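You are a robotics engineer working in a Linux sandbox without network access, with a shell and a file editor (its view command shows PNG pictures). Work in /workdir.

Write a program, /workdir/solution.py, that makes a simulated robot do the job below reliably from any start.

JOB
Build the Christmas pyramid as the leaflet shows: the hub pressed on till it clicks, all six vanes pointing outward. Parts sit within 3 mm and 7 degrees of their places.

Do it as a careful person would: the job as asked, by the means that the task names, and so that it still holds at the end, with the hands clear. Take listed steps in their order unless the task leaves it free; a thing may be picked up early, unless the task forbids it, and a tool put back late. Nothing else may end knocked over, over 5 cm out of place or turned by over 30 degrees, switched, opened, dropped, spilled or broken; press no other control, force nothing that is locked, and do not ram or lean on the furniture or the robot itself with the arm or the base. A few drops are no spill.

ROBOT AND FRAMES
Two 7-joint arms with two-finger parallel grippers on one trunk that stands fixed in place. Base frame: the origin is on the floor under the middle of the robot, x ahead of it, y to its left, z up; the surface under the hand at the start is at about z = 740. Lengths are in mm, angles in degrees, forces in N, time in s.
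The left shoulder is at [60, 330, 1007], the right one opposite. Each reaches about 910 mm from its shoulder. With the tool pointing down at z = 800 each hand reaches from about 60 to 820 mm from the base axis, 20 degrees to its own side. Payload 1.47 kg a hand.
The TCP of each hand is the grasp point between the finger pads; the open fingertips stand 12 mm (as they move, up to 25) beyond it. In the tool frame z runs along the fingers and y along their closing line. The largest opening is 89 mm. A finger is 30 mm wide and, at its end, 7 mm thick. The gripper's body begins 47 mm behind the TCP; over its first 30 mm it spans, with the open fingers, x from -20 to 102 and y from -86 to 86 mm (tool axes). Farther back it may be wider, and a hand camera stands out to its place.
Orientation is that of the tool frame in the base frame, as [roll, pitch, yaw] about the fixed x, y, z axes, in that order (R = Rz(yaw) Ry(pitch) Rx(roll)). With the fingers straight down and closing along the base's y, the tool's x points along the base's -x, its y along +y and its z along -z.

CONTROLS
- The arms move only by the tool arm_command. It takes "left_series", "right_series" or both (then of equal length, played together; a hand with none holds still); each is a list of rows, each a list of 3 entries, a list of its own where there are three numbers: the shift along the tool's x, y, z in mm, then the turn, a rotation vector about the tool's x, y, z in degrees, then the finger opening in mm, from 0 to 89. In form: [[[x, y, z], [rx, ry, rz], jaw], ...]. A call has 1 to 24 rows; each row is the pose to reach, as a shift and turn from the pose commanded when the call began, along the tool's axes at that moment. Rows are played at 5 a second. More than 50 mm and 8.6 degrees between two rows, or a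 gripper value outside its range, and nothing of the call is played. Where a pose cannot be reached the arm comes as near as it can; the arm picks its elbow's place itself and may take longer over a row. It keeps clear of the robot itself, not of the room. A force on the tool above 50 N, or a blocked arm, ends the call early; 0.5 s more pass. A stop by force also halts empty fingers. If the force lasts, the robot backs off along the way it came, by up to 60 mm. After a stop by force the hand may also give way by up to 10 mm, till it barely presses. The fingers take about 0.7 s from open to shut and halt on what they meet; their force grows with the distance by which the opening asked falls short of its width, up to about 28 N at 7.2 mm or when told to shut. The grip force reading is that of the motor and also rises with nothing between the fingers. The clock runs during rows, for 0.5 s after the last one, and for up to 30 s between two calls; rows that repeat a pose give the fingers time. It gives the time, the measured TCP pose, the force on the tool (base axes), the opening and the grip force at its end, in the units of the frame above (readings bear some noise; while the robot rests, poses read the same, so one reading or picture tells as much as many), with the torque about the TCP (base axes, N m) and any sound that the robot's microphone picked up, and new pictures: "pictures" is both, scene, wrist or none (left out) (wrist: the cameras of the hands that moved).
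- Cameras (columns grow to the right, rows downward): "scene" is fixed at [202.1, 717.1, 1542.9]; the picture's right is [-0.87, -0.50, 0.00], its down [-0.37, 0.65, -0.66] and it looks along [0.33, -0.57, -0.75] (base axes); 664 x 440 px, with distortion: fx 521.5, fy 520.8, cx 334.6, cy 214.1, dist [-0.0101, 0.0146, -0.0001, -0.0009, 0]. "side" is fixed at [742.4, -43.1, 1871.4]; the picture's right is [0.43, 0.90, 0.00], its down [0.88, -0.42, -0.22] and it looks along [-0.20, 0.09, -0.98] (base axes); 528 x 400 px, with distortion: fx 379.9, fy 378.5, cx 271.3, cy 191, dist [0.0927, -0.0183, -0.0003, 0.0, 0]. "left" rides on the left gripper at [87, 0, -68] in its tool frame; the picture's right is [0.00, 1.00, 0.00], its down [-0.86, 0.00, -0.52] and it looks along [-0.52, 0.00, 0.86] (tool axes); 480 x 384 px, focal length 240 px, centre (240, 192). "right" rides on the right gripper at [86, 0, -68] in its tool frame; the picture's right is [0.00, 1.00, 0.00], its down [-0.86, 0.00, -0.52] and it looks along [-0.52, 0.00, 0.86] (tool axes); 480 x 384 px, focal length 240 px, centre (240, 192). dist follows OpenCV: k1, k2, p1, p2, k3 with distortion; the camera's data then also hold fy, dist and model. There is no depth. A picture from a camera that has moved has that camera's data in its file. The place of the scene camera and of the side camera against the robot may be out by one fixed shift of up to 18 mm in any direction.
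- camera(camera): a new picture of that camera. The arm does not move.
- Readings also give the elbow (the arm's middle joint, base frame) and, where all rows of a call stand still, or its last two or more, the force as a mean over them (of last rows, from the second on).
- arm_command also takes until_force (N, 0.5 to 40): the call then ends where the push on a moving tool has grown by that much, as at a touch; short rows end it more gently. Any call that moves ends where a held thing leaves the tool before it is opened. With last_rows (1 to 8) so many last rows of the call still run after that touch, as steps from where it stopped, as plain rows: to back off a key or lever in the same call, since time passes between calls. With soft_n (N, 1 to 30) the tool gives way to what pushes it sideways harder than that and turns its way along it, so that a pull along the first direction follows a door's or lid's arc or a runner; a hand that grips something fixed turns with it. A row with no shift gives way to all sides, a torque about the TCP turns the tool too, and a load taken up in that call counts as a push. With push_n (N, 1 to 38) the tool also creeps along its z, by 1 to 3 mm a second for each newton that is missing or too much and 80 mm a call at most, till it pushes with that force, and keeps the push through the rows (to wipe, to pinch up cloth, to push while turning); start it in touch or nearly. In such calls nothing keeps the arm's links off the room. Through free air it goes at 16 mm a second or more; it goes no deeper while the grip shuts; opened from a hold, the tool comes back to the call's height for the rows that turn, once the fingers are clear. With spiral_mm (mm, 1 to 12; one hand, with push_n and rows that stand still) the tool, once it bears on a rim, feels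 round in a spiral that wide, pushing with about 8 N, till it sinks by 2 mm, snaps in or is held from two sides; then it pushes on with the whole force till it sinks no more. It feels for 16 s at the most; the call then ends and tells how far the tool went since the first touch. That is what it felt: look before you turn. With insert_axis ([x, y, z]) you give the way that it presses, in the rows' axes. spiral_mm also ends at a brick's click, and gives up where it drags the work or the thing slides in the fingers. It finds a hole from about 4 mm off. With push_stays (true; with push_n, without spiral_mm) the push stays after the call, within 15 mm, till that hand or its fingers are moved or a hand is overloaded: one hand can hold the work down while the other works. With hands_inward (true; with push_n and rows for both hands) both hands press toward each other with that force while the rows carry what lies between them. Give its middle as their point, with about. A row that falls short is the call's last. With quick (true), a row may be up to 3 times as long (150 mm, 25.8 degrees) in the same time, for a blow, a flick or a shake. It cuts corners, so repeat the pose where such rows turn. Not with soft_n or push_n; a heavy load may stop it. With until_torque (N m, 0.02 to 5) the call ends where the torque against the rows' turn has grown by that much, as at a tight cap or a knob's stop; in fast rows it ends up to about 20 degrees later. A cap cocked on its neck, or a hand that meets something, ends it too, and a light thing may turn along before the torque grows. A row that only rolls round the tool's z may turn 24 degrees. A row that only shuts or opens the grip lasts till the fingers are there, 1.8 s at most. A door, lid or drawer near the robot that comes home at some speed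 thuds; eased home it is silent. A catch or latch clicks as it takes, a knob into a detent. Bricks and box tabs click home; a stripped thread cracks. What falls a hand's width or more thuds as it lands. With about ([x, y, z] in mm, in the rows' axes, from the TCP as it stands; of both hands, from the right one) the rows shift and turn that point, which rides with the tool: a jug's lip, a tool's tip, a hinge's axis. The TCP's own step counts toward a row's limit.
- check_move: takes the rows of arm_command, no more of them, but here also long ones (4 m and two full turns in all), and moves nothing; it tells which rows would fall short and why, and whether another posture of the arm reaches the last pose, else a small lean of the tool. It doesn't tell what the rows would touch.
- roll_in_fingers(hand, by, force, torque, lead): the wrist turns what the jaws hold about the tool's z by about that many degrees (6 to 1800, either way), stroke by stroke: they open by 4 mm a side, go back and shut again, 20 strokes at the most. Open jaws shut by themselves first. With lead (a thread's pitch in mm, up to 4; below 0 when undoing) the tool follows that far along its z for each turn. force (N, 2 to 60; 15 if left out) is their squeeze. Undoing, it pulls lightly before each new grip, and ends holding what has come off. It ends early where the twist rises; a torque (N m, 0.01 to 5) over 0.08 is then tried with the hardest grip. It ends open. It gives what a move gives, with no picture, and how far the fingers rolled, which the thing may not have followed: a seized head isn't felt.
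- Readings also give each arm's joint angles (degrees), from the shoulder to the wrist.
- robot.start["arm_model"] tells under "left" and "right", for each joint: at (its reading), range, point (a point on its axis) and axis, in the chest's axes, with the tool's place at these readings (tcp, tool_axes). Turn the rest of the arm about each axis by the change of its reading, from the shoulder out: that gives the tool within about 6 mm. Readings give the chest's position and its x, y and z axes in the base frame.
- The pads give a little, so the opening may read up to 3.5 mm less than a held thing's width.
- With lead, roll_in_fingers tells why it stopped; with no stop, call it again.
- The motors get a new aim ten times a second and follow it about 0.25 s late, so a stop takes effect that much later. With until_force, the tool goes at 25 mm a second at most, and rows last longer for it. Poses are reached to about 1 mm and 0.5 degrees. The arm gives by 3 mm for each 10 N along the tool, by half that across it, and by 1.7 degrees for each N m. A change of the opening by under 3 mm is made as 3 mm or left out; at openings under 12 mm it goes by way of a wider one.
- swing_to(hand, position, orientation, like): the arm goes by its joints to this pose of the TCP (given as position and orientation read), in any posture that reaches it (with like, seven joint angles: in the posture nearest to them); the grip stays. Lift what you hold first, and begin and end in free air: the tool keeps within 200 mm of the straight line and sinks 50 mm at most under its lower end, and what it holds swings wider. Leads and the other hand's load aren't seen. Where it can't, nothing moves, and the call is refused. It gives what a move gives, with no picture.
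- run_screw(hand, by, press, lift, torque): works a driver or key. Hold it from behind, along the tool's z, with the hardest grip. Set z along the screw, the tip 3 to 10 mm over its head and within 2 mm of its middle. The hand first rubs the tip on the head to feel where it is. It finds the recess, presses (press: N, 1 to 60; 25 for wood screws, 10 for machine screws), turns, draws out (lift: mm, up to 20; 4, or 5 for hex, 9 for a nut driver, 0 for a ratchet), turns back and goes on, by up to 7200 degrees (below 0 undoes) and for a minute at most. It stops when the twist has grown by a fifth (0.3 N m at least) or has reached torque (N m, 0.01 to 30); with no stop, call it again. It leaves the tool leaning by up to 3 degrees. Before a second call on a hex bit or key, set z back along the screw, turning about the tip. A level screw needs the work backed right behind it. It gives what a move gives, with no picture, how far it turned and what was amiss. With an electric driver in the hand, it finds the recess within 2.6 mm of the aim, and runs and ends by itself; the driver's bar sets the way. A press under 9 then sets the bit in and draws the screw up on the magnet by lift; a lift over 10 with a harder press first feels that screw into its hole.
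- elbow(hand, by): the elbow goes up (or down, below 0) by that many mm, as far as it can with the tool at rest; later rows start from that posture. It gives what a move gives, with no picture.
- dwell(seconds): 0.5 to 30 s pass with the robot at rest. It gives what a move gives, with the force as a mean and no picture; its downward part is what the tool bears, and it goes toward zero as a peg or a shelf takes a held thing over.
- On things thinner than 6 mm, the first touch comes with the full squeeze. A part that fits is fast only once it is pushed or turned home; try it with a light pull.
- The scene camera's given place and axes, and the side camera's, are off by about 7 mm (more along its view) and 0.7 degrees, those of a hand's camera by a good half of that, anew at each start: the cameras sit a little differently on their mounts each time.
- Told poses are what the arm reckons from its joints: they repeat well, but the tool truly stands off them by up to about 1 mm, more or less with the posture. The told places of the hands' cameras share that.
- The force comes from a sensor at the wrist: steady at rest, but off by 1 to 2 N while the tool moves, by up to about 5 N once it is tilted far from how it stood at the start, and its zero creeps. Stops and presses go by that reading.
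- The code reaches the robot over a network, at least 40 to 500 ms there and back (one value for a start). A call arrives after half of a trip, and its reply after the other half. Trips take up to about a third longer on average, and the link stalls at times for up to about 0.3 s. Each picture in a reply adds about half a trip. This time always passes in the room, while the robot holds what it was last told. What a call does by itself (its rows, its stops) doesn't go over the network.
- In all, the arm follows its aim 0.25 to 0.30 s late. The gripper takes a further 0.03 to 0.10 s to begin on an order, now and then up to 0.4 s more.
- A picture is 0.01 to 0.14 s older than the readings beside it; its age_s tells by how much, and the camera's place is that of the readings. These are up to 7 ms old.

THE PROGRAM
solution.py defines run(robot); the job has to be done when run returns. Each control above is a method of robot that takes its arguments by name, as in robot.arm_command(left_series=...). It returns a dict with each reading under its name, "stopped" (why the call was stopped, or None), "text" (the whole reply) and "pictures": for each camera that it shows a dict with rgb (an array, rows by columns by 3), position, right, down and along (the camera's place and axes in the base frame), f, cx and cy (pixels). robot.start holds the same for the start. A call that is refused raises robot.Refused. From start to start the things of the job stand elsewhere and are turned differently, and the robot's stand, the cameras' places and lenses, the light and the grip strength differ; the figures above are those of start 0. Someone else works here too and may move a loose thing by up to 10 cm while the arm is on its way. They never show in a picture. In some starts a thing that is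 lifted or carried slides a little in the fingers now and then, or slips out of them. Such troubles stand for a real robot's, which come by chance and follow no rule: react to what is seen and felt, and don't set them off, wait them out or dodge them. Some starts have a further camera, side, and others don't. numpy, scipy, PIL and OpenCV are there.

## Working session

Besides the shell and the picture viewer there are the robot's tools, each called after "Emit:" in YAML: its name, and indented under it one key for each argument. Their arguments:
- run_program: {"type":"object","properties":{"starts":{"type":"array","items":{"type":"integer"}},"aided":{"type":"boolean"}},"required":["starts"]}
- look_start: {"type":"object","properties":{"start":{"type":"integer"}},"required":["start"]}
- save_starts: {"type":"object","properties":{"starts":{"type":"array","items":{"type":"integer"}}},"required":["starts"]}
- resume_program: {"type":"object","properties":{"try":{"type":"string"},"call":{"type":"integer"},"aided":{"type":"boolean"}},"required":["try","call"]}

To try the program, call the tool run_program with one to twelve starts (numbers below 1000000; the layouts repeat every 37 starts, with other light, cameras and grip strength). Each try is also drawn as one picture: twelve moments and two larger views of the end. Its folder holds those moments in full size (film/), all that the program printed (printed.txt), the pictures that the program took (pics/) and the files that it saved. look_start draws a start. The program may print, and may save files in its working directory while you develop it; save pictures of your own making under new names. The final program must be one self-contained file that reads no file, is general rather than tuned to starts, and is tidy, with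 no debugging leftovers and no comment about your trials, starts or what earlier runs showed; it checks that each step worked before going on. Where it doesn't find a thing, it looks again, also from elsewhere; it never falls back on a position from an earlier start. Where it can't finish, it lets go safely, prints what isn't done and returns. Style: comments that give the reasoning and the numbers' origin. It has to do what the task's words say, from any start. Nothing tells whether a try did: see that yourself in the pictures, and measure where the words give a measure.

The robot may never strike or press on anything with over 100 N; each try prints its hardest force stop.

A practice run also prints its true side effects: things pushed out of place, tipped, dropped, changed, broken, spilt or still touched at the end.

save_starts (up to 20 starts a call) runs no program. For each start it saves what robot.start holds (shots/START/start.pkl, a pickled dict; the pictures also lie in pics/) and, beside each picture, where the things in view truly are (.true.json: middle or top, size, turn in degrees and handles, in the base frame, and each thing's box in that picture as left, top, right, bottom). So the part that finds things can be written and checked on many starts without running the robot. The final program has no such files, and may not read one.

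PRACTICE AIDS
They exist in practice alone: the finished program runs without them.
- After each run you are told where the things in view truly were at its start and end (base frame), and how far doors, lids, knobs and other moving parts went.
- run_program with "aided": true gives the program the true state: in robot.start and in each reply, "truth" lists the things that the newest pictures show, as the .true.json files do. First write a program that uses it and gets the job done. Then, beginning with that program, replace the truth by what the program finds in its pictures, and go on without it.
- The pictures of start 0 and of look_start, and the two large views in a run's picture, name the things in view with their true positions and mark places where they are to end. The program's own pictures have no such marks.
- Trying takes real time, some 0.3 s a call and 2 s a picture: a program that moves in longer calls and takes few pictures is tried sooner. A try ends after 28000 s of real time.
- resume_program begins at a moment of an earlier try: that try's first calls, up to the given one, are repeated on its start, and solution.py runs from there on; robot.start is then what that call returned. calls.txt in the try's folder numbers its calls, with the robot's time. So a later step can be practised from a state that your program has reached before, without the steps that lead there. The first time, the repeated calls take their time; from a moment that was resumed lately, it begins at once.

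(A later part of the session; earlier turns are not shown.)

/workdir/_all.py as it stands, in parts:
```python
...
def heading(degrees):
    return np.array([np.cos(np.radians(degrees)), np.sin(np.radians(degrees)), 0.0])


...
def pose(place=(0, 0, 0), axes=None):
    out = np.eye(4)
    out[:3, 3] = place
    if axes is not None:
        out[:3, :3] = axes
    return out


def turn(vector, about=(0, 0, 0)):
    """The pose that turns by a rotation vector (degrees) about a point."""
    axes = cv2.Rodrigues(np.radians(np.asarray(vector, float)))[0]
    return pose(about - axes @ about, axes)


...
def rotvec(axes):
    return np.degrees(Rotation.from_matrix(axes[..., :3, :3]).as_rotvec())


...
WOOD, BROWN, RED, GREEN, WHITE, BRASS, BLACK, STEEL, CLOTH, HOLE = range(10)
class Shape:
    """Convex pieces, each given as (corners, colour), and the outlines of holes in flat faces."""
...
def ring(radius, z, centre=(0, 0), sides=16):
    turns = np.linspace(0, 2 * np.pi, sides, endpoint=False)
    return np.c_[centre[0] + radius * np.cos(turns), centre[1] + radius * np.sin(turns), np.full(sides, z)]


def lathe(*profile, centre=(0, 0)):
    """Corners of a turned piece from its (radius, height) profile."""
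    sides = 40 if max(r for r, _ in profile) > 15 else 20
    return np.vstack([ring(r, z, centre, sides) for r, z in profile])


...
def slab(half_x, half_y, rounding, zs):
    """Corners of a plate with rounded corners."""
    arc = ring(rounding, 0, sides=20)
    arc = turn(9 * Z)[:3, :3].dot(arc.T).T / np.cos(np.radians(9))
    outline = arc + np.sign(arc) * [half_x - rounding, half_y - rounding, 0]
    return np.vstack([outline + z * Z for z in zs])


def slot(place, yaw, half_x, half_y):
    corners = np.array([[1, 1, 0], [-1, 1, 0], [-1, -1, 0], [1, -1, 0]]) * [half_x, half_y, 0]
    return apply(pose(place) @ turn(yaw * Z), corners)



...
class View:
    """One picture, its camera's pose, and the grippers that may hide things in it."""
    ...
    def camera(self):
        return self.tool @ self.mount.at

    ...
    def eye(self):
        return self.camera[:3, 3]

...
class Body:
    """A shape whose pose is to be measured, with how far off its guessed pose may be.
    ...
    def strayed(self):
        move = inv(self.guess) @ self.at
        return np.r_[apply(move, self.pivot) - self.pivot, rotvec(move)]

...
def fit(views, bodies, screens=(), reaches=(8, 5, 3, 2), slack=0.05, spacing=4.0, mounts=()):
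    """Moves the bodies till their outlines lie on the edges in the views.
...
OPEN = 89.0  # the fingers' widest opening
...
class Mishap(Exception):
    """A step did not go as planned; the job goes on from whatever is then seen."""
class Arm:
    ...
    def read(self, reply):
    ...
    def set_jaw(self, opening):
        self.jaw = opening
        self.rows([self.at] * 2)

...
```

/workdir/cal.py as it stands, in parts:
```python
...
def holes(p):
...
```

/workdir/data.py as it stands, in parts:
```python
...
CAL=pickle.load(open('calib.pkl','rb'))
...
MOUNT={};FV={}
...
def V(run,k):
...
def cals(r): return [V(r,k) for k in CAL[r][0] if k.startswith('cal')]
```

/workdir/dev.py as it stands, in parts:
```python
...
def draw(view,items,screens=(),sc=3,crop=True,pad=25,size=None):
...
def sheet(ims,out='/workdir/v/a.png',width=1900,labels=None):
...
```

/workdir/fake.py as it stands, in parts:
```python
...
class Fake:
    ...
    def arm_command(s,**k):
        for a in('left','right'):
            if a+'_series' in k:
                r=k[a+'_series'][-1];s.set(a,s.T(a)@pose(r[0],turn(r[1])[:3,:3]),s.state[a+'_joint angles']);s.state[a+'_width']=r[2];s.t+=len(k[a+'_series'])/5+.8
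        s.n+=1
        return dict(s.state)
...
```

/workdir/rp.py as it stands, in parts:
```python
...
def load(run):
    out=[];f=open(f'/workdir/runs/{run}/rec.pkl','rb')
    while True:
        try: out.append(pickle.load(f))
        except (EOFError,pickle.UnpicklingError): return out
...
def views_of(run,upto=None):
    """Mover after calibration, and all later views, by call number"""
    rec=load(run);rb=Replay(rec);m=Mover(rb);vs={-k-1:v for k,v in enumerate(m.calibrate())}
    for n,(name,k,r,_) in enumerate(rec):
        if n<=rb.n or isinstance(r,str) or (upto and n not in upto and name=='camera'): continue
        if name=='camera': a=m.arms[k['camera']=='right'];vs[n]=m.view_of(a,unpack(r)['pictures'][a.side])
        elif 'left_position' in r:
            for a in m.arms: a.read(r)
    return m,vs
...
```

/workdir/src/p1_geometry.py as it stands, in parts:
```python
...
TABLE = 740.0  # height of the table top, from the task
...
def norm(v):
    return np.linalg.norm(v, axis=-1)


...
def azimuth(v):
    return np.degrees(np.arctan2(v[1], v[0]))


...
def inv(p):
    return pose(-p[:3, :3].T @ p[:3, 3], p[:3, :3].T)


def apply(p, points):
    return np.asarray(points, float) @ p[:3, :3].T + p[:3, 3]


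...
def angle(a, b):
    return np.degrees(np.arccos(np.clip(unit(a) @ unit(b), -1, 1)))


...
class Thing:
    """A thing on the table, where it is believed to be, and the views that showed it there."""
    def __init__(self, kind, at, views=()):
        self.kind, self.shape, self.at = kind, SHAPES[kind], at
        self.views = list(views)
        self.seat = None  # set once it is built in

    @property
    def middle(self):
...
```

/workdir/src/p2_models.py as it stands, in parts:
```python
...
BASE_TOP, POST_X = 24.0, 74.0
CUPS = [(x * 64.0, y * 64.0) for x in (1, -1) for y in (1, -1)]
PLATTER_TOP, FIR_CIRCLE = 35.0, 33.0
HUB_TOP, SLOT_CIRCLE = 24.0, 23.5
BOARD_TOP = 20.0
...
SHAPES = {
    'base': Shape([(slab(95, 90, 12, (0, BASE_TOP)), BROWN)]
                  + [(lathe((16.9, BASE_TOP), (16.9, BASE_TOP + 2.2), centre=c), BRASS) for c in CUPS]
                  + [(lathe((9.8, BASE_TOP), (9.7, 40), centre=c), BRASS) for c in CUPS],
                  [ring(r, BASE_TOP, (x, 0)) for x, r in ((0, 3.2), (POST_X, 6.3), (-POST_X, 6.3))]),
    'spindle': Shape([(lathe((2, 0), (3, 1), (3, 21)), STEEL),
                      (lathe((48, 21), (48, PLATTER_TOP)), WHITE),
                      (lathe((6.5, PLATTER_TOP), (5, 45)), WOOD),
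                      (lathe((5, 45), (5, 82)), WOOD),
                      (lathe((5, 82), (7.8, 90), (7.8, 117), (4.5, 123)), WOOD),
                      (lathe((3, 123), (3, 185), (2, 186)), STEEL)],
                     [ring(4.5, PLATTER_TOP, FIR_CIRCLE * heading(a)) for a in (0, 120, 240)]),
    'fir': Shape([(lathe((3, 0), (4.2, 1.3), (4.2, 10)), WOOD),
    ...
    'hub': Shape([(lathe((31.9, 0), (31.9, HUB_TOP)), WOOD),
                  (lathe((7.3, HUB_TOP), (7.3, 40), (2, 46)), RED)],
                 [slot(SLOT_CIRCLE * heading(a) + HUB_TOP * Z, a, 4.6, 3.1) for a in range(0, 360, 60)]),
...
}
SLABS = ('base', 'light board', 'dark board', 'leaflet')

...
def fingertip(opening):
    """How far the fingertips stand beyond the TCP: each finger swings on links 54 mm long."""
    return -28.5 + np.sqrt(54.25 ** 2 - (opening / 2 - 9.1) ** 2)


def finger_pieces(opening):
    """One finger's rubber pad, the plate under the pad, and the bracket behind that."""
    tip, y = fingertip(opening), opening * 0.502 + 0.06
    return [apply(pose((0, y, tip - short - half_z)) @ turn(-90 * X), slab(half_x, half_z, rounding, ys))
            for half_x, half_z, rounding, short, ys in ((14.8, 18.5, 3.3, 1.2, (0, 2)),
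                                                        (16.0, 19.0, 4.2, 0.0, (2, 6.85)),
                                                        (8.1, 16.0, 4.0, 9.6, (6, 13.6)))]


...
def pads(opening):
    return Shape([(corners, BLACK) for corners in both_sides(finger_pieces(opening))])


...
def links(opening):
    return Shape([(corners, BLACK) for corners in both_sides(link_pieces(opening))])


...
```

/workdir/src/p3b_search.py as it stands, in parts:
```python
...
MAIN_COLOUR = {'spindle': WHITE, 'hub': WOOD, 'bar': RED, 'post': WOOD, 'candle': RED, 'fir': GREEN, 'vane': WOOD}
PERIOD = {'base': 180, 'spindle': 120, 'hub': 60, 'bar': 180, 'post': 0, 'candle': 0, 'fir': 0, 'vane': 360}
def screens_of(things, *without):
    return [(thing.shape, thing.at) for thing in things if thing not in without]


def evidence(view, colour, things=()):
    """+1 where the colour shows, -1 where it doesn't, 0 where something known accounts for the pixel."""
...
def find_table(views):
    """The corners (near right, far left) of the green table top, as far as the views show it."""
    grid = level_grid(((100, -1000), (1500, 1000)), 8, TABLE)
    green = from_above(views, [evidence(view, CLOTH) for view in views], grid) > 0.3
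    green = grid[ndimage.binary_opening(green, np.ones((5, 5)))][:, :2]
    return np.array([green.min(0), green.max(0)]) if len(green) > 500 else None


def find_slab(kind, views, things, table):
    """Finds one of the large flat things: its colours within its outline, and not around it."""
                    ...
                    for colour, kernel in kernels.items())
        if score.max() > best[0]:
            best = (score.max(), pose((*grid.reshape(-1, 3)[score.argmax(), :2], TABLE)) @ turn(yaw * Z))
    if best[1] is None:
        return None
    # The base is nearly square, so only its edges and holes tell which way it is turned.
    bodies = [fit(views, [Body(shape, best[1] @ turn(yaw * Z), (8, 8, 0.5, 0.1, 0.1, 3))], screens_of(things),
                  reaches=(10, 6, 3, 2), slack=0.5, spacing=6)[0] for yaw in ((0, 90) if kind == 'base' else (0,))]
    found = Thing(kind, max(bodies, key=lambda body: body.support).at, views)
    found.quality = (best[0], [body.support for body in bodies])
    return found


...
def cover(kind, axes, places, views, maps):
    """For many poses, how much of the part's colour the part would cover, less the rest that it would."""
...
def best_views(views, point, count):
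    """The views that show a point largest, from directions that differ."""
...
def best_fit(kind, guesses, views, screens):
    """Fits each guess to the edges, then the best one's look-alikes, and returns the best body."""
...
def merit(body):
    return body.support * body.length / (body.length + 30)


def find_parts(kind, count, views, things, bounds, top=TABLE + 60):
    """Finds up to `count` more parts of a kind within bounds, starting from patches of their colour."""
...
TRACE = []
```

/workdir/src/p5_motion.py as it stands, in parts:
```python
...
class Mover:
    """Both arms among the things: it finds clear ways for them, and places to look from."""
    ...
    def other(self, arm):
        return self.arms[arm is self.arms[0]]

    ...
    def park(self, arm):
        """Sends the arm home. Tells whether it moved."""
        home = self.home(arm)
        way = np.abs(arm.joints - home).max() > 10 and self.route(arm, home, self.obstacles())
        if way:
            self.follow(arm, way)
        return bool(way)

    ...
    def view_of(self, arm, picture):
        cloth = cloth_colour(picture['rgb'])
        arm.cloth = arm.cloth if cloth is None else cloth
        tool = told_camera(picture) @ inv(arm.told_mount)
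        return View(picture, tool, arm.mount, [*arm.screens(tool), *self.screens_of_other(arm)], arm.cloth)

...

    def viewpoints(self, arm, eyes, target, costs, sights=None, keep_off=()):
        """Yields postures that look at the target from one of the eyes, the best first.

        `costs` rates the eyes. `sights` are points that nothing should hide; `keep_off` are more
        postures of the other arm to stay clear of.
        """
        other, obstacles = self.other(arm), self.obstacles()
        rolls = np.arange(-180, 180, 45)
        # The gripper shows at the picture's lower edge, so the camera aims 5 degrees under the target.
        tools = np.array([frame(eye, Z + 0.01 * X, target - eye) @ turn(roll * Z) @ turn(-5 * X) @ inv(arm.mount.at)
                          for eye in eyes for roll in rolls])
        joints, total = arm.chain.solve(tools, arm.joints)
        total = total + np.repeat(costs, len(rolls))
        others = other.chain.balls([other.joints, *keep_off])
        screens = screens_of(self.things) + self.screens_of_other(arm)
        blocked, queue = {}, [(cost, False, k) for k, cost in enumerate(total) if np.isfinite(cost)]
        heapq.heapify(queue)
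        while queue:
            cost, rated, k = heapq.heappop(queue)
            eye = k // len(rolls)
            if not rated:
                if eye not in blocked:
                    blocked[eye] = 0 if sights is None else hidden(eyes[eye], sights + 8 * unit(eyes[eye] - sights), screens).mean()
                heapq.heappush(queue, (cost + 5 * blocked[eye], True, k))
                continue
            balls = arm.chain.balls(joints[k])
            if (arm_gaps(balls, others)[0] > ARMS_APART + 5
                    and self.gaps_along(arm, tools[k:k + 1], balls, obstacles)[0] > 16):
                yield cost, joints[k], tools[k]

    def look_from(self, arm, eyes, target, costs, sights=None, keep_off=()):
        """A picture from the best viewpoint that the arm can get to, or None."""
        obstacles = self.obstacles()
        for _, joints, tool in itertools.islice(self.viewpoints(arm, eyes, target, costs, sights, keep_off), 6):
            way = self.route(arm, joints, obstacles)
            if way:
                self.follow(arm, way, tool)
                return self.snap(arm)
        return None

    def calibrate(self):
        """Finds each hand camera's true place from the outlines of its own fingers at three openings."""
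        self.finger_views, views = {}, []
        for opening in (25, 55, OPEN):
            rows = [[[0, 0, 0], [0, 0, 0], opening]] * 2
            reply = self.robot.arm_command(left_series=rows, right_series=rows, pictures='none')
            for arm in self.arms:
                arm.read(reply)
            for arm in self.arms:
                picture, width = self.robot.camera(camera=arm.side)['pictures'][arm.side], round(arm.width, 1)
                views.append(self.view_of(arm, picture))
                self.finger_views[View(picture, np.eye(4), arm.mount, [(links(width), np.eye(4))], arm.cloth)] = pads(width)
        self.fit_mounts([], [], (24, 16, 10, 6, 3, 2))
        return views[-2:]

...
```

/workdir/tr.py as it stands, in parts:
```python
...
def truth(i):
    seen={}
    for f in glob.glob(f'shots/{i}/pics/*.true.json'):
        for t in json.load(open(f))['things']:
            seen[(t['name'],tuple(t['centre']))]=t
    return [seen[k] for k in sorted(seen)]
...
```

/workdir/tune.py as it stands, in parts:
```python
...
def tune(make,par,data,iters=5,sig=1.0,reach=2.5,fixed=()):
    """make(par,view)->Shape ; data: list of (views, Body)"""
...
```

```bash
cd /workdir; python - <<'E'
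s=open('src/p2_models.py').read()
s=s.replace("return -28.5 + np.sqrt(54.25 ** 2 - (opening / 2 - 9.1) ** 2)","return -29.3 + np.sqrt(54.4 ** 2 - (opening / 2 - 9.1) ** 2)").replace("opening * 0.502 + 0.06","opening * 0.5014 + 0.05")
s=s.replace("(14.8, 18.5, 3.3, 1.2, (0, 2))","(14.6, 18.5, 2.4, 1.4, (0, 2))").replace("(16.0, 19.0, 4.2, 0.0, (2, 6.85))","(16.2, 19.0, 4.5, 0.0, (2, 6.85))").replace("(8.1, 16.0, 4.0, 9.6, (6, 13.6))","(8.1, 16.0, 4.0, 9.5, (6, 13.8))")
open('src/p2_models.py','w').write(s)
E
cat > t3.py <<'E'
from data import *
C2=pickle.load(open('calib2.pkl','rb'));out={}
for run in CAL:
    vs=cals(run);Ms=[MOUNT[run,s] for s in('left','right')];a0=[m.strayed() for m in Ms]
    fv={**FV[run,'left'],**FV[run,'right']};f=Body(pads(89),np.eye(4),[.001]*6);f.shape_in=fv.get
    bs=[Body(SHAPES[k],at,[3,3,3,.2,.2,2]) for k,at in C2[run] if k!='hub']
    for b in bs: b.shape_in=dict.fromkeys(vs,b.shape).get
    fit([*fv,*vs],[f,*bs],reaches=(4,3,2,2),slack=[.001]*len(fv)+[.3]*len(vs),mounts=Ms)
    print(run,[m.strayed()-a for m,a in zip(Ms,a0)],[b.at[2,3].round(1) for b in bs],np.round([b.support for b in bs],2))
    for s in('left','right'): out[run,s]=MOUNT[run,s].at
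pickle.dump(out,open('calib3.pkl','wb'))
E
python t3.py; cat >> data.py <<'E'
for k,at in pickle.load(open('calib3.pkl','rb')).items(): MOUNT[k].at=at
E
cat > t2.py <<'E'
from data import *
ims=[]
def go(name,make,par,data,**kw):
    for vs,b in data: b.slack=.3
    par=tune(make,par,data,**kw)
    for vs,b in data: print('  ',name,b.at[:3,3],rotvec(b.at),round(b.support,2))
    vs,b=data[0]
    for v in vs[:3]: ims.append(draw(v,[(make(par,v),b.at)],size=380,pad=8))
def mkb(q,v):
    h=q['h'];C=[(x*q['cx'],y*q['cy']) for x in(1,-1) for y in(1,-1)]
    return Shape([(slab(q['x'],q['y'],q['r'],(0,h)),BROWN)]+[(lathe((q['fr'],h),(q['fr'],h+q['fh']),centre=c),BRASS) for c in C]+[(lathe((q['tr'],h),(q['tr'],q['th']),centre=c),BRASS) for c in C],[ring(r,h,(x,0)) for x,r in((0,q['h0']),(q['px'],q['h1']),(-q['px'],q['h1']))])
data=[(cals('004_start0'),Body(SHAPES['base'],pose((608,77,740))@turn(-94*Z),[3,3,.3,.1,.1,2]))]+[(cals(r),Body(SHAPES['base'],pose((485,157,740))@turn(-7*Z),[3,3,.3,.1,.1,2])) for r in('005_start46','005_start9')]
go('base',mkb,dict(h=23.5,cx=64,cy=64,x=95,y=90,r=12,fr=17,fh=2.2,tr=9.7,th=39.5,h0=3.2,h1=6.2,px=74),data,iters=3,sig=2)
def mkh(q,v): return Shape([(lathe((q['R'],0),(q['R'],q['h'])),WOOD),(lathe((q['kr'],q['h']),(q['kr'],q['k1']),(q['kt'],q['k2'])),RED)],[slot(q['sc']*heading(a)+q['h']*Z,a,q['sx'],q['sy']) for a in range(0,360,60)])
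data=[([V(r,f'hub{k}') for k in range(4)],Body(SHAPES['hub'],pose((369.5,-72,740)),[5,5,.5,.2,.2,8])) for r in('005_start46','005_start9')]
go('hub',mkh,dict(R=31.8,h=24,kr=7.3,k1=40,kt=2,k2=46,sc=23.5,sx=4.6,sy=3.1),data)
def L(kind,par,prof,cols,holes=lambda q:()):
    return lambda q,v:Shape([(lathe(*p),c) for p,c in zip(prof(q),cols)],holes(q))
R='004_start0'
for kind,at,par,prof,cols,holes in(
 ('spindle',pose((617,450,740))@turn(-9*Z),dict(R=48,z0=21,z1=35,r1=6.5,z2=45,r2=5,z3=82,z4=90,rb=7.8,z5=117,z6=123,r6=4.5,rr=3,zt=186,hc=33,hr=4.5),lambda q:[((2,0),(3,1),(3,q['z0'])),((q['R'],q['z0']),(q['R'],q['z1'])),((q['r1'],q['z1']),(q['r2'],q['z2'])),((q['r2'],q['z2']),(q['r2'],q['z3'])),((q['r2'],q['z3']),(q['rb'],q['z4']),(q['rb'],q['z5']),(q['r6'],q['z6'])),((q['rr'],q['z6']),(q['rr'],q['zt']-1),(2,q['zt']))],[STEEL,WHITE,WOOD,WOOD,WOOD,STEEL],lambda q:[ring(q['hr'],q['z1'],q['hc']*heading(a)) for a in(0,120,240)]),
 ):
    vs=[V(R,'spindle_pre')]+[V('003',k) for k in('spin','board')]+cals(R)[:8]
    b=max((fit(vs,[Body(SHAPES[kind],at@turn(y*Z),[3,3,.5,.3,.3,10])],slack=.4)[0] for y in range(0,120,15)),key=merit)
    go(kind,L(kind,par,prof,cols,holes),par,[(vs,b)])
sheet(ims)
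E
time python t2.py
```

```text
005_start9 [array([-0.51, -0.16, -0.03, -0.08,  0.22, -0.09]), array([-0.65, -0.22,  0.17, -0.12,  0.27, -0.1 ])] [np.float64(740.8), np.float64(739.9), np.float64(741.2), np.float64(740.4)] [0.94 0.9  0.86 0.94]
005_start46 [array([-0.01, -0.29,  0.17, -0.17,  0.02,  0.02]), array([ 0.04, -0.28,  0.07, -0.15, -0.02,  0.  ])] [np.float64(739.9), np.float64(740.2), np.float64(739.6), np.float64(739.7)] [0.94 0.92 0.91 0.94]
004_start0 [array([ 0.23, -0.36,  0.19, -0.19, -0.13, -0.03]), array([ 0.24, -0.1 , -0.1 , -0.07, -0.1 ,  0.04])] [np.float64(739.9), np.float64(740.2), np.float64(739.1), np.float64(739.7)] [0.89 0.89 0.82 1.  ]
mad 0.367 h=22.13±0.05 cx=64.27±0.02 cy=64.31±0.03 x=95.03±0.03 y=90.04±0.03 r=12.09±0.06 fr=16.80±0.01 fh=2.89±0.05 tr=9.83±0.04 th=38.08±0.08 h0=3.12±0.02 h1=6.26±0.01 px=74.20±0.03
   base [607.82  76.92 741.41] [ -0.14  -0.03 -93.84] 0.9
   base [484.96 156.44 741.33] [-0.16  0.1  -6.55] 0.95
   base [484.51 157.57 742.05] [ 0.06  0.14 -6.4 ] 0.94
mad 0.267 R=31.87±0.04 h=23.40±0.09 kr=7.34±0.03 k1=39.43±0.16 kt=2.23±0.48 k2=45.14±0.44 sc=23.64±0.03 sx=4.62±0.02 sy=3.10±0.02
   hub [369.72 -71.76 740.32] [-0.02  0.02  0.43] 0.99
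   hub [370.04 -71.48 740.24] [ 0.08 -0.04  0.52] 0.99
mad 0.132 R=49.07±0.12 z0=21.70±0.41 z1=34.57±0.39 r1=6.70±0.12 z2=45.15±0.81 r2=4.84±0.07 z3=82.21±0.71 z4=90.26±0.56 rb=7.95±0.06 z5=116.91±0.44 z6=123.22±0.41 r6=4.08±0.32 rr=2.83±0.03 zt=185.95±0.35 hc=32.96±0.09 hr=4.09±0.05
   spindle [616.84 449.7  740.4 ] [-0.12 -0.15 20.75] 0.95
real	0m19.192s
user	0m35.677s
sys	0m0.815s
```

View /workdir/v/a.png

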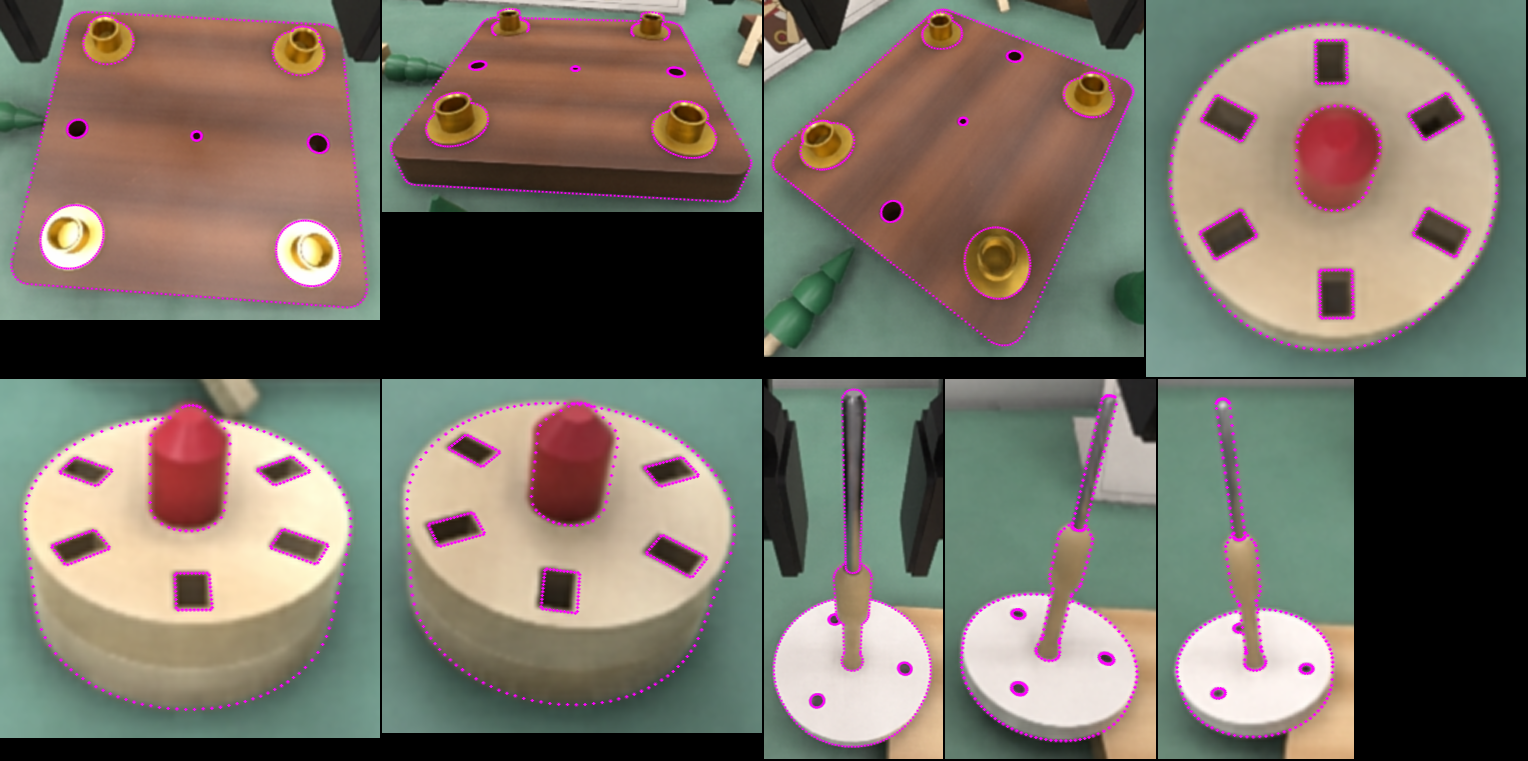

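```bash
cd /workdir; python - <<'E'
s=open('src/p2_models.py').read()
s=s.replace("slab(95, 90, 12, (0, BASE_TOP))","slab(95, 90, 12, (1.8, BASE_TOP))").replace("BASE_TOP + 2.2","BASE_TOP + 2.8").replace("(16.9, ","(16.8, ").replace("(9.7, ","(9.8, ").replace("x * 64.0, y * 64.0","x * 64.2, y * 64.2")
s=s.replace("(3, 21)), STEEL","(3, 22)), STEEL").replace("lathe((48, 21), (48, PLATTER_TOP))","lathe((49, 22), (49, PLATTER_TOP))").replace("(7.8, 90), (7.8, 117), (4.5, 123)","(7.9, 90), (7.9, 117), (4.2, 123)").replace("ring(4.5, PLATTER_TOP","ring(4.3, PLATTER_TOP")
s=s.replace("HUB_TOP, SLOT_CIRCLE = 24.0, 23.5","HUB_TOP, SLOT_CIRCLE = 23.8, 23.6").replace("(7.3, 40), (2, 46)","(7.3, 39.7), (2.3, 45.5)")
s=s.replace("SLABS = (","""# Where the light board holds the posts, and the dark board the vanes, with the depths of those holes.
POST_HOLES, POST_HOLE_DEPTH = [(5, 0), (5, -60)], 15.0
SLABS = (""")
open('src/p2_models.py','w').write(s)
s=open('src/p1_geometry.py').read()
s=s.replace("        self.seat = None  # set once it is built in\n","        self.seat = None  # set once it is built in\n        self.close = False  # whether it has been measured from close by\n")
open('src/p1_geometry.py','w').write(s)
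s=open('src/p3b_search.py').read()
s=s.replace('''    found = Thing(kind, max(bodies, key=lambda body: body.support).at, views)
    found.quality = (best[0], [body.support for body in bodies])
    return found
''','''    best = max(bodies, key=merit)
    return Thing(kind, flat_on_table(best.at), views) if merit(best) > 0.4 else None


def flat_on_table(at):
    return pose((*at[:2, 3], TABLE)) @ turn(azimuth(at[:3, 0]) * Z)
''')
open('src/p3b_search.py','w').write(s)
s=open('src/p5_motion.py').read()
s=s[:s.index("    def calibrate(self")]
s=s.replace('''    def viewpoints(self, arm, eyes, target, costs, sights=None, keep_off=()):
        """Yields postures that look at the target from one of the eyes, the best first.

        `costs` rates the eyes. `sights` are points that nothing should hide; `keep_off` are more
        postures of the other arm to stay clear of.
        """''','''    def viewpoints(self, arm, eyes, target, costs, sights=None, keep_off=(), hand_side=(0, 0, 0)):
        """Yields postures that look at the target from one of the eyes, the best first.

        `costs` rates the eyes. `sights` are points that nothing should hide; `keep_off` are more
        postures of the other arm to stay clear of; `hand_side` is where the gripper had best be.
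        """''').replace("total = total + np.repeat(costs, len(rolls))","total = total + np.repeat(costs, len(rolls)) + tools[:, :3, 0] @ hand_side")
s=s.replace('''    def look_from(self, arm, eyes, target, costs, sights=None, keep_off=()):''','''    def look_from(self, arm, eyes, target, costs, **wishes):''').replace("costs, sights, keep_off), 6)","costs, **wishes), 6)")
open('src/p5_motion.py','w').write(s)
E
cat > src/p6_stock.py <<'E'

# ---------------------------------------------------------------------------------------------
# Knowing where everything is
# ---------------------------------------------------------------------------------------------

ORDER = ('spindle', 'fir', 'post', 'bar', 'candle', 'hub', 'vane')  # the leaflet's steps 2 to 8
TABLE_DEPTH = 690.0  # from the wall to the near edge, as measured; only used to aim the cameras


class Seat:
    """A place for a part on its host, and how far the part sinks into it (`depth`)."""

    def __init__(self, kind, host, place, depth, yaw=0.0):
        self.kind, self.host, self.depth = kind, host, depth
        self.on_host = pose(place) @ turn(yaw * Z)


# The yaws are those of the leaflet's view from above.
SEATS = [Seat('spindle', 'base', (0, 0, BASE_TOP - 20), 20, yaw=30),
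         *(Seat('fir', 'spindle', FIR_CIRCLE * heading(a) + (PLATTER_TOP - 10) * Z, 10) for a in (0, 120, 240)),
         *(Seat('post', 'base', (x, 0, BASE_TOP - 16), 16) for x in (POST_X, -POST_X)),
         Seat('bar', 'base', (0, 0, BASE_TOP + 124), 42),
         *(Seat('candle', 'base', (*cup, 26), 14) for cup in CUPS),
         Seat('hub', 'spindle', (0, 0, 168), 18, yaw=30),
         *(Seat('vane', 'hub', SLOT_CIRCLE * heading(a) + (HUB_TOP - 12) * Z, 12, yaw=a) for a in range(0, 360, 60))]


def off_seat(kind, at, seat):
    """How far a part is from a seat's pose, in mm and degrees; it may be turned as its likeness allows."""
    local = inv(seat) @ at
    period = PERIOD[kind] if kind in ('bar', 'vane') else 0
    yaw = abs((azimuth(local[:3, 0]) + period / 2) % period - period / 2) if period else 0
    return norm(apply(local, SHAPES[kind].middle) - SHAPES[kind].middle), np.hypot(angle(local[:3, 2], Z), yaw)


class Watcher(Mover):
    """Keeps the list of things true to what the cameras show."""

    def __init__(self, robot):
        super().__init__(robot)
        self.table, self.finger_views = None, {}

    def all_of(self, kind):
        return [thing for thing in self.things if thing.kind == kind]

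    def built(self, kind):
        return [thing for thing in self.all_of(kind) if thing.seat or kind in SLABS]

    def missing(self, kind):
        return (1 if kind in SLABS else sum(seat.kind == kind for seat in SEATS)) - len(self.all_of(kind))

    def host(self, seat):
        return next(iter(self.built(seat.host)), None)

    def seat_pose(self, seat):
        return self.host(seat).at @ seat.on_host

    def free_seats(self, kind):
        return [seat for seat in SEATS if seat.kind == kind and self.host(seat)
                and not any(thing.seat is seat for thing in self.things)]

    def riders(self, host):
        return [thing for thing in self.things if thing.seat and self.host(thing.seat) is host]

    def update(self, thing, at):
        """Takes a new pose for a thing; what is built onto it goes along."""
        at = flat_on_table(at) if thing.kind in SLABS else at
        for rider in self.riders(thing):
            self.update(rider, at @ inv(thing.at) @ rider.at)
        thing.at = at

    def forget(self, thing):
        for rider in self.riders(thing):
            self.forget(rider)
        if thing in self.things:
            self.things.remove(thing)

    def body_of(self, thing):
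        """The thing as a body to measure, as free to move as its place lets it be."""
        yaw = 8 if PERIOD.get(thing.kind) else 0.1
        if thing.kind in SLABS:
            return Body(thing.shape, thing.at, (4, 4, 1, 0.15, 0.15, 3))
        if thing.seat:
            return Body(thing.shape, thing.at, (2.5, 2.5, 2, 2, 2, yaw), pivot=(0, 0, 5))
        tilt = 1 if thing.tilt < 3 else 4
        return Body(thing.shape, thing.at, (3, 3, 3, tilt, tilt, yaw))

    def calibrate(self):
        """Finds each hand camera's true place from the outlines of its own fingers at three openings."""
        views = []
        for opening in (25, 55, OPEN):
            rows = [[[0, 0, 0], [0, 0, 0], opening]] * 2
            reply = self.robot.arm_command(left_series=rows, right_series=rows, pictures='none')
            for arm in self.arms:
                arm.read(reply)
            for arm in self.arms:
                picture, width = self.robot.camera(camera=arm.side)['pictures'][arm.side], round(arm.width, 1)
                views.append(self.view_of(arm, picture))
                self.finger_views[View(picture, np.eye(4), arm.mount, [(links(width), np.eye(4))], arm.cloth)] = pads(width)
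        self.fit_mounts([], [], (24, 16, 10, 6, 3, 2))
        return views[-2:]

    def fit_mounts(self, views, things, reaches):
        """The fingers fix a camera's place well but its aim less so; large things seen from all round fix that."""
        fingers = Body(pads(OPEN), np.eye(4), np.full(6, 0.001))
        fingers.shape_in = self.finger_views.get
        bodies = [Body(thing.shape, thing.at, (5, 5, 0.5, 0.1, 0.1, 2)) for thing in things]
        for body in bodies:
            body.shape_in = dict.fromkeys(views, body.shape).get
        fit([*self.finger_views, *views], [fingers, *bodies], reaches=reaches,
            slack=[0.001] * len(self.finger_views) + [0.3] * len(views), mounts=[arm.mount for arm in self.arms])
        for thing, body in zip(things, bodies):
            self.update(thing, body.at)

    def look_or_clear(self, arm, *where, **wishes):
        """As look_from; if the other arm is in the way, it goes home first."""
        view = self.look_from(arm, *where, **wishes)
        if view is None and self.park(self.other(arm)):
            view = self.look_from(arm, *where, **wishes)
        return view

    def survey(self, shift=0.0):
        """Pictures of the whole table from 380 mm over it, each arm taking its own side.

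        The gripper is held on a different side for each, which shows up errors in the camera's aim.
        """
        views, wall, middle = [], self.table[1, 0], self.table[:, 1].mean()
        for arm in self.arms:
            out = np.sign(arm.chain.shoulder[1]) * Y
            if arm.jaw != OPEN:
                arm.set_jaw(OPEN)
            for before, aside, hand_side in ((420, 110, -out), (610, 120, -X), (610, 370, -X), (400, 380, out)):
                target = np.array([wall - before + 40 + shift, middle, TABLE]) + (aside + shift) * out
                eyes = [target + (-back, 0, 380) for back in (40, 120, 200)]
                views.append(self.look_or_clear(arm, eyes, target, (0, 1, 2), hand_side=1.5 * hand_side))
        return [view for view in views if view]

    def first_look(self):
        views = self.calibrate()
        self.table = find_table(views)
        if self.table is None:
            raise Mishap('the table is not to be seen')
        self.wall = self.table[1, 0] - 150  # the leaflet's upper edge is some 100 mm from the wall
        views += self.survey()
        self.table = find_table(views)
        self.find_slabs(views)
        self.fit_mounts(views, [thing for thing in self.things if thing.kind != 'leaflet'], (6, 4, 3, 2, 2))
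        self.find_missing(views, self.table)
        self.lowest = TABLE
        if not self.missing('leaflet'):
            self.wall = self.table[1, 0] - 10

    def find_slabs(self, views):
        for kind in ('leaflet', 'base', 'dark board', 'light board'):
            found = self.missing(kind) and find_slab(kind, views, self.things, self.table)
            if found:
                self.things.append(found)

    def find_seated(self, views):
        """Finds parts that are in their seats already."""
        for kind in ORDER:
            for seat in self.free_seats(kind):
                at = self.seat_pose(seat)
                near = best_views(views, apply(at, SHAPES[kind].middle), 4)
                if near and self.missing(kind):
                    body = best_fit(kind, [at], near, screens_of(self.things))
                    if self.shows(kind, body, near) and self.sits(kind, body.at, seat):
                        self.things.append(Thing(kind, body.at, near))
                        self.things[-1].seat = seat

    def sits(self, kind, at, seat):
        distance, degrees = off_seat(kind, at, self.seat_pose(seat))
        return distance < 4 and degrees < 7

    def shows(self, kind, body, views):
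        """Whether the body's outline lies on edges, and its colour within them."""
        maps = [evidence(view, MAIN_COLOUR[kind]) for view in views]
        return merit(body) > 0.5 and cover(kind, body.at[None, :3, :3], body.at[None, :3, 3], views, maps)[0] > -0.1

    def find_missing(self, views, bounds):
        self.find_slabs(views)
        self.find_seated(views)
        for kind in MAIN_COLOUR:
            if kind == 'post':
                self.find_posts_on_board(views)
            if self.missing(kind):
                self.things += find_parts(kind, self.missing(kind), views, self.things, bounds)

    def find_posts_on_board(self, views):
        """Posts have the light board's colour, so they are sought by their edges at its holes."""
        found = []
        for board, way, hole in itertools.product(self.all_of('light board') * bool(self.missing('post')), (1, -1), POST_HOLES):
            at = board.at @ pose((*np.multiply(way, hole), BOARD_TOP - POST_HOLE_DEPTH))
            near = best_views(views, apply(at, SHAPES['post'].middle), 5)
            if near:
                body = fit(near, [Body(SHAPES['post'], at, (1.5, 1.5, 1, 0.7, 0.7, 0.1))], screens_of(self.things), (4, 3, 2), 0.4, 3)[0]
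                found.append((merit(body), Thing('post', body.at, near)))
        for worth, post in sorted(found, key=lambda pair: -pair[0]):
            TRACE.append(('post', worth))
            if worth > 0.5 and self.missing('post') and all(norm(post.middle - other.middle) > 20 for other in self.all_of('post')):
                self.things.append(post)

E
cat > x_survey.py <<'E'
def run(robot):
    m=Watcher(robot);m.first_look()
    print({k:m.missing(k) for k in (*SLABS,*ORDER) if m.missing(k)},round(_time.process_time()))
E
python - <<'E'
s=open('/workdir/rp.py').read()
s=s.replace("m=Mover(rb)","m=Watcher(rb)")
open('/workdir/rp.py','w').write(s)
E
cat > t4.py <<'E'
from rp import *
K={'pyramid base':'base','platter spindle':'spindle','little fir':'fir','turned post':'post','red bridge bar':'bar','red candle':'candle','wooden vane':'vane'}
ims=[]
for run in sorted(glob.glob('runs/'+sys.argv[1]+'*'))[int(sys.argv[2]):int(sys.argv[3])]:
    run=run[5:];i=int(run[9:])%37;m,vs=views_of(run);vs=list(vs.values())[:10];t0=time.time();TRACE.clear()
    m.table=find_table(vs);m.find_slabs(vs);m.fit_mounts(vs,m.things[1:],(6,4,3,2,2));m.find_missing(vs,m.table)
    print(run,'%.0fs'%(time.time()-t0),{k:m.missing(k) for k in (*SLABS,*ORDER) if m.missing(k)},end=' ')
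    for k in K.values():
        tr=[t for t in truth(i) if K[t['name']]==k];f=m.all_of(k)
        def c(t): return apply(t.at,(36.7,0,24) if k=='vane' else (0,0,36) if k=='candle' else (0,0,20) if k=='base' else t.shape.middle)
        o=[]
        for u in tr:
            if f: t=min(f,key=lambda t:norm(c(t)-u['centre']));o.append('%.1f'%norm(c(t)-u['centre'])+('/T%d'%(t.tilt-u['tilt']) if abs(t.tilt-u['tilt'])>4 else ''))
        print(k,*o,end=' | ')
    print('hub tilt',[round(t.tilt) for t in m.all_of('hub')],np.round([x[1] for x in TRACE if len(x)==2],2))
    pickle.dump(dict(things=[(t.kind,t.at) for t in m.things],table=m.table),open(f'worlds/{i}.pkl','wb'))
E
mkdir -p worlds; export OMP_NUM_THREADS=1 OPENBLAS_NUM_THREADS=1; python t4.py 006 0 6 > /tmp/a.txt 2>&1 & python t4.py 006 6 12 > /tmp/b.txt 2>&1; wait; cat /tmp/a.txt /tmp/b.txt
```

```text
006_start37 10s {} base 0.7 | spindle 2.3 | fir 2.1 0.9 1.1 | post 1.3 1.9 | bar 0.4 | candle 5.6/T179 1.5 7.5/T179 8.0/T179 | vane 1.8 1.7 1.3 2.0 | hub tilt [0] [0.78 0.71 0.24 0.03]
006_start38 12s {} base 1.9 | spindle 1.4 | fir 0.5 1.2 1.4 | post 0.9 0.7 | bar 1.1 | candle 5.0/T179 2.3 2.1 2.3 | vane 1.2 2.1 2.0 4.1 | hub tilt [0] [0.85 0.82 0.81 0.07]
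006_start39 8s {} base 1.8 | spindle 1.2 | fir 2.1 2.3 2.6 | post 1.6 1.8 | bar 2.2 | candle 7.8/T178 2.9 1.3 0.8 | vane 2.6 2.2 2.7 2.9 | hub tilt [0] [0.78 0.69 0.12 0.05]
006_start40 9s {} base 0.9 | spindle 1.5 | fir 1.3 1.1 1.1 | post 1.6 1.1 | bar 1.2 | candle 7.6/T179 2.0 7.0/T179 7.2/T179 | vane 0.8 1.6 1.5 0.8 | hub tilt [0] [0.89 0.86 0.4  0.03]
006_start41 9s {} base 0.5 | spindle 1.1 | fir 1.1 0.9 1.9 | post 1.4 1.0 | bar 0.7 | candle 2.2 1.2 1.0 6.6/T179 | vane 0.9 0.9 1.2 0.6 | hub tilt [0] [0.85 0.74 0.65 0.04]
006_start42 10s {'fir': 1} base 1.1 | spindle 1.6 | fir 1.8 183.2 1.3 | post 1.4 1.6 | bar 0.4 | candle 1.5 1.2 1.1 8.0/T179 | vane 1.9 2.0 2.8 1.4 | hub tilt [0] [0.82 0.82 0.57 0.05]
006_start43 10s {} base 1.7 | spindle 1.3 | fir 2.2 1.6 1.6 | post 1.2 1.1 | bar 1.7 | candle 2.1 1.6 1.9 1.8 | vane 1.8 2.0 1.9 2.2 | hub tilt [0] [0.79 0.64 0.57 0.08]
006_start44 9s {} base 0.2 | spindle 1.2 | fir 1.3 0.6 1.1 | post 0.9 1.0 | bar 0.5 | candle 2.6 6.5/T179 6.4/T179 6.7/T179 | vane 2.3 0.6 1.7 2.4 | hub tilt [0] [0.91 0.75 0.29 0.11]
006_start45 9s {} base 0.5 | spindle 1.1 | fir 0.5 0.6 1.2 | post 1.3 0.7 | bar 0.6 | candle 1.7 2.0 2.4 7.1/T179 | vane 0.6 1.0 2.3 1.5 | hub tilt [0] [0.9  0.86 0.4  0.03]
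006_start47 10s {} base 0.4 | spindle 2.5 | fir 1.4 1.6 1.0 | post 2.0 1.2 | bar 0.9 | candle 7.9/T179 6.7/T179 2.4 7.3/T179 | vane 1.3 0.7 0.9 1.3 | hub tilt [0] [0.83 0.76 0.06 0.05]
006_start48 8s {} base 0.4 | spindle 0.4 | fir 1.1 1.1 1.1 | post 0.1 0.9 | bar 0.9 | candle 7.8/T179 8.0/T178 1.3 8.8/T179 | vane 1.4 0.6 2.3 0.6 | hub tilt [0] [0.69 0.66 0.06 0.04]
006_start49 11s {'post': 1} base 0.5 | spindle 1.8 | fir 1.5 1.7 1.2 | post 1.9 61.1 | bar 1.6 | candle 1.4 6.7/T179 1.5 9.0/T178 | vane 1.7 0.8 0.8 5.8 | hub tilt [0] [0.77 0.49 0.42 0.03]
```

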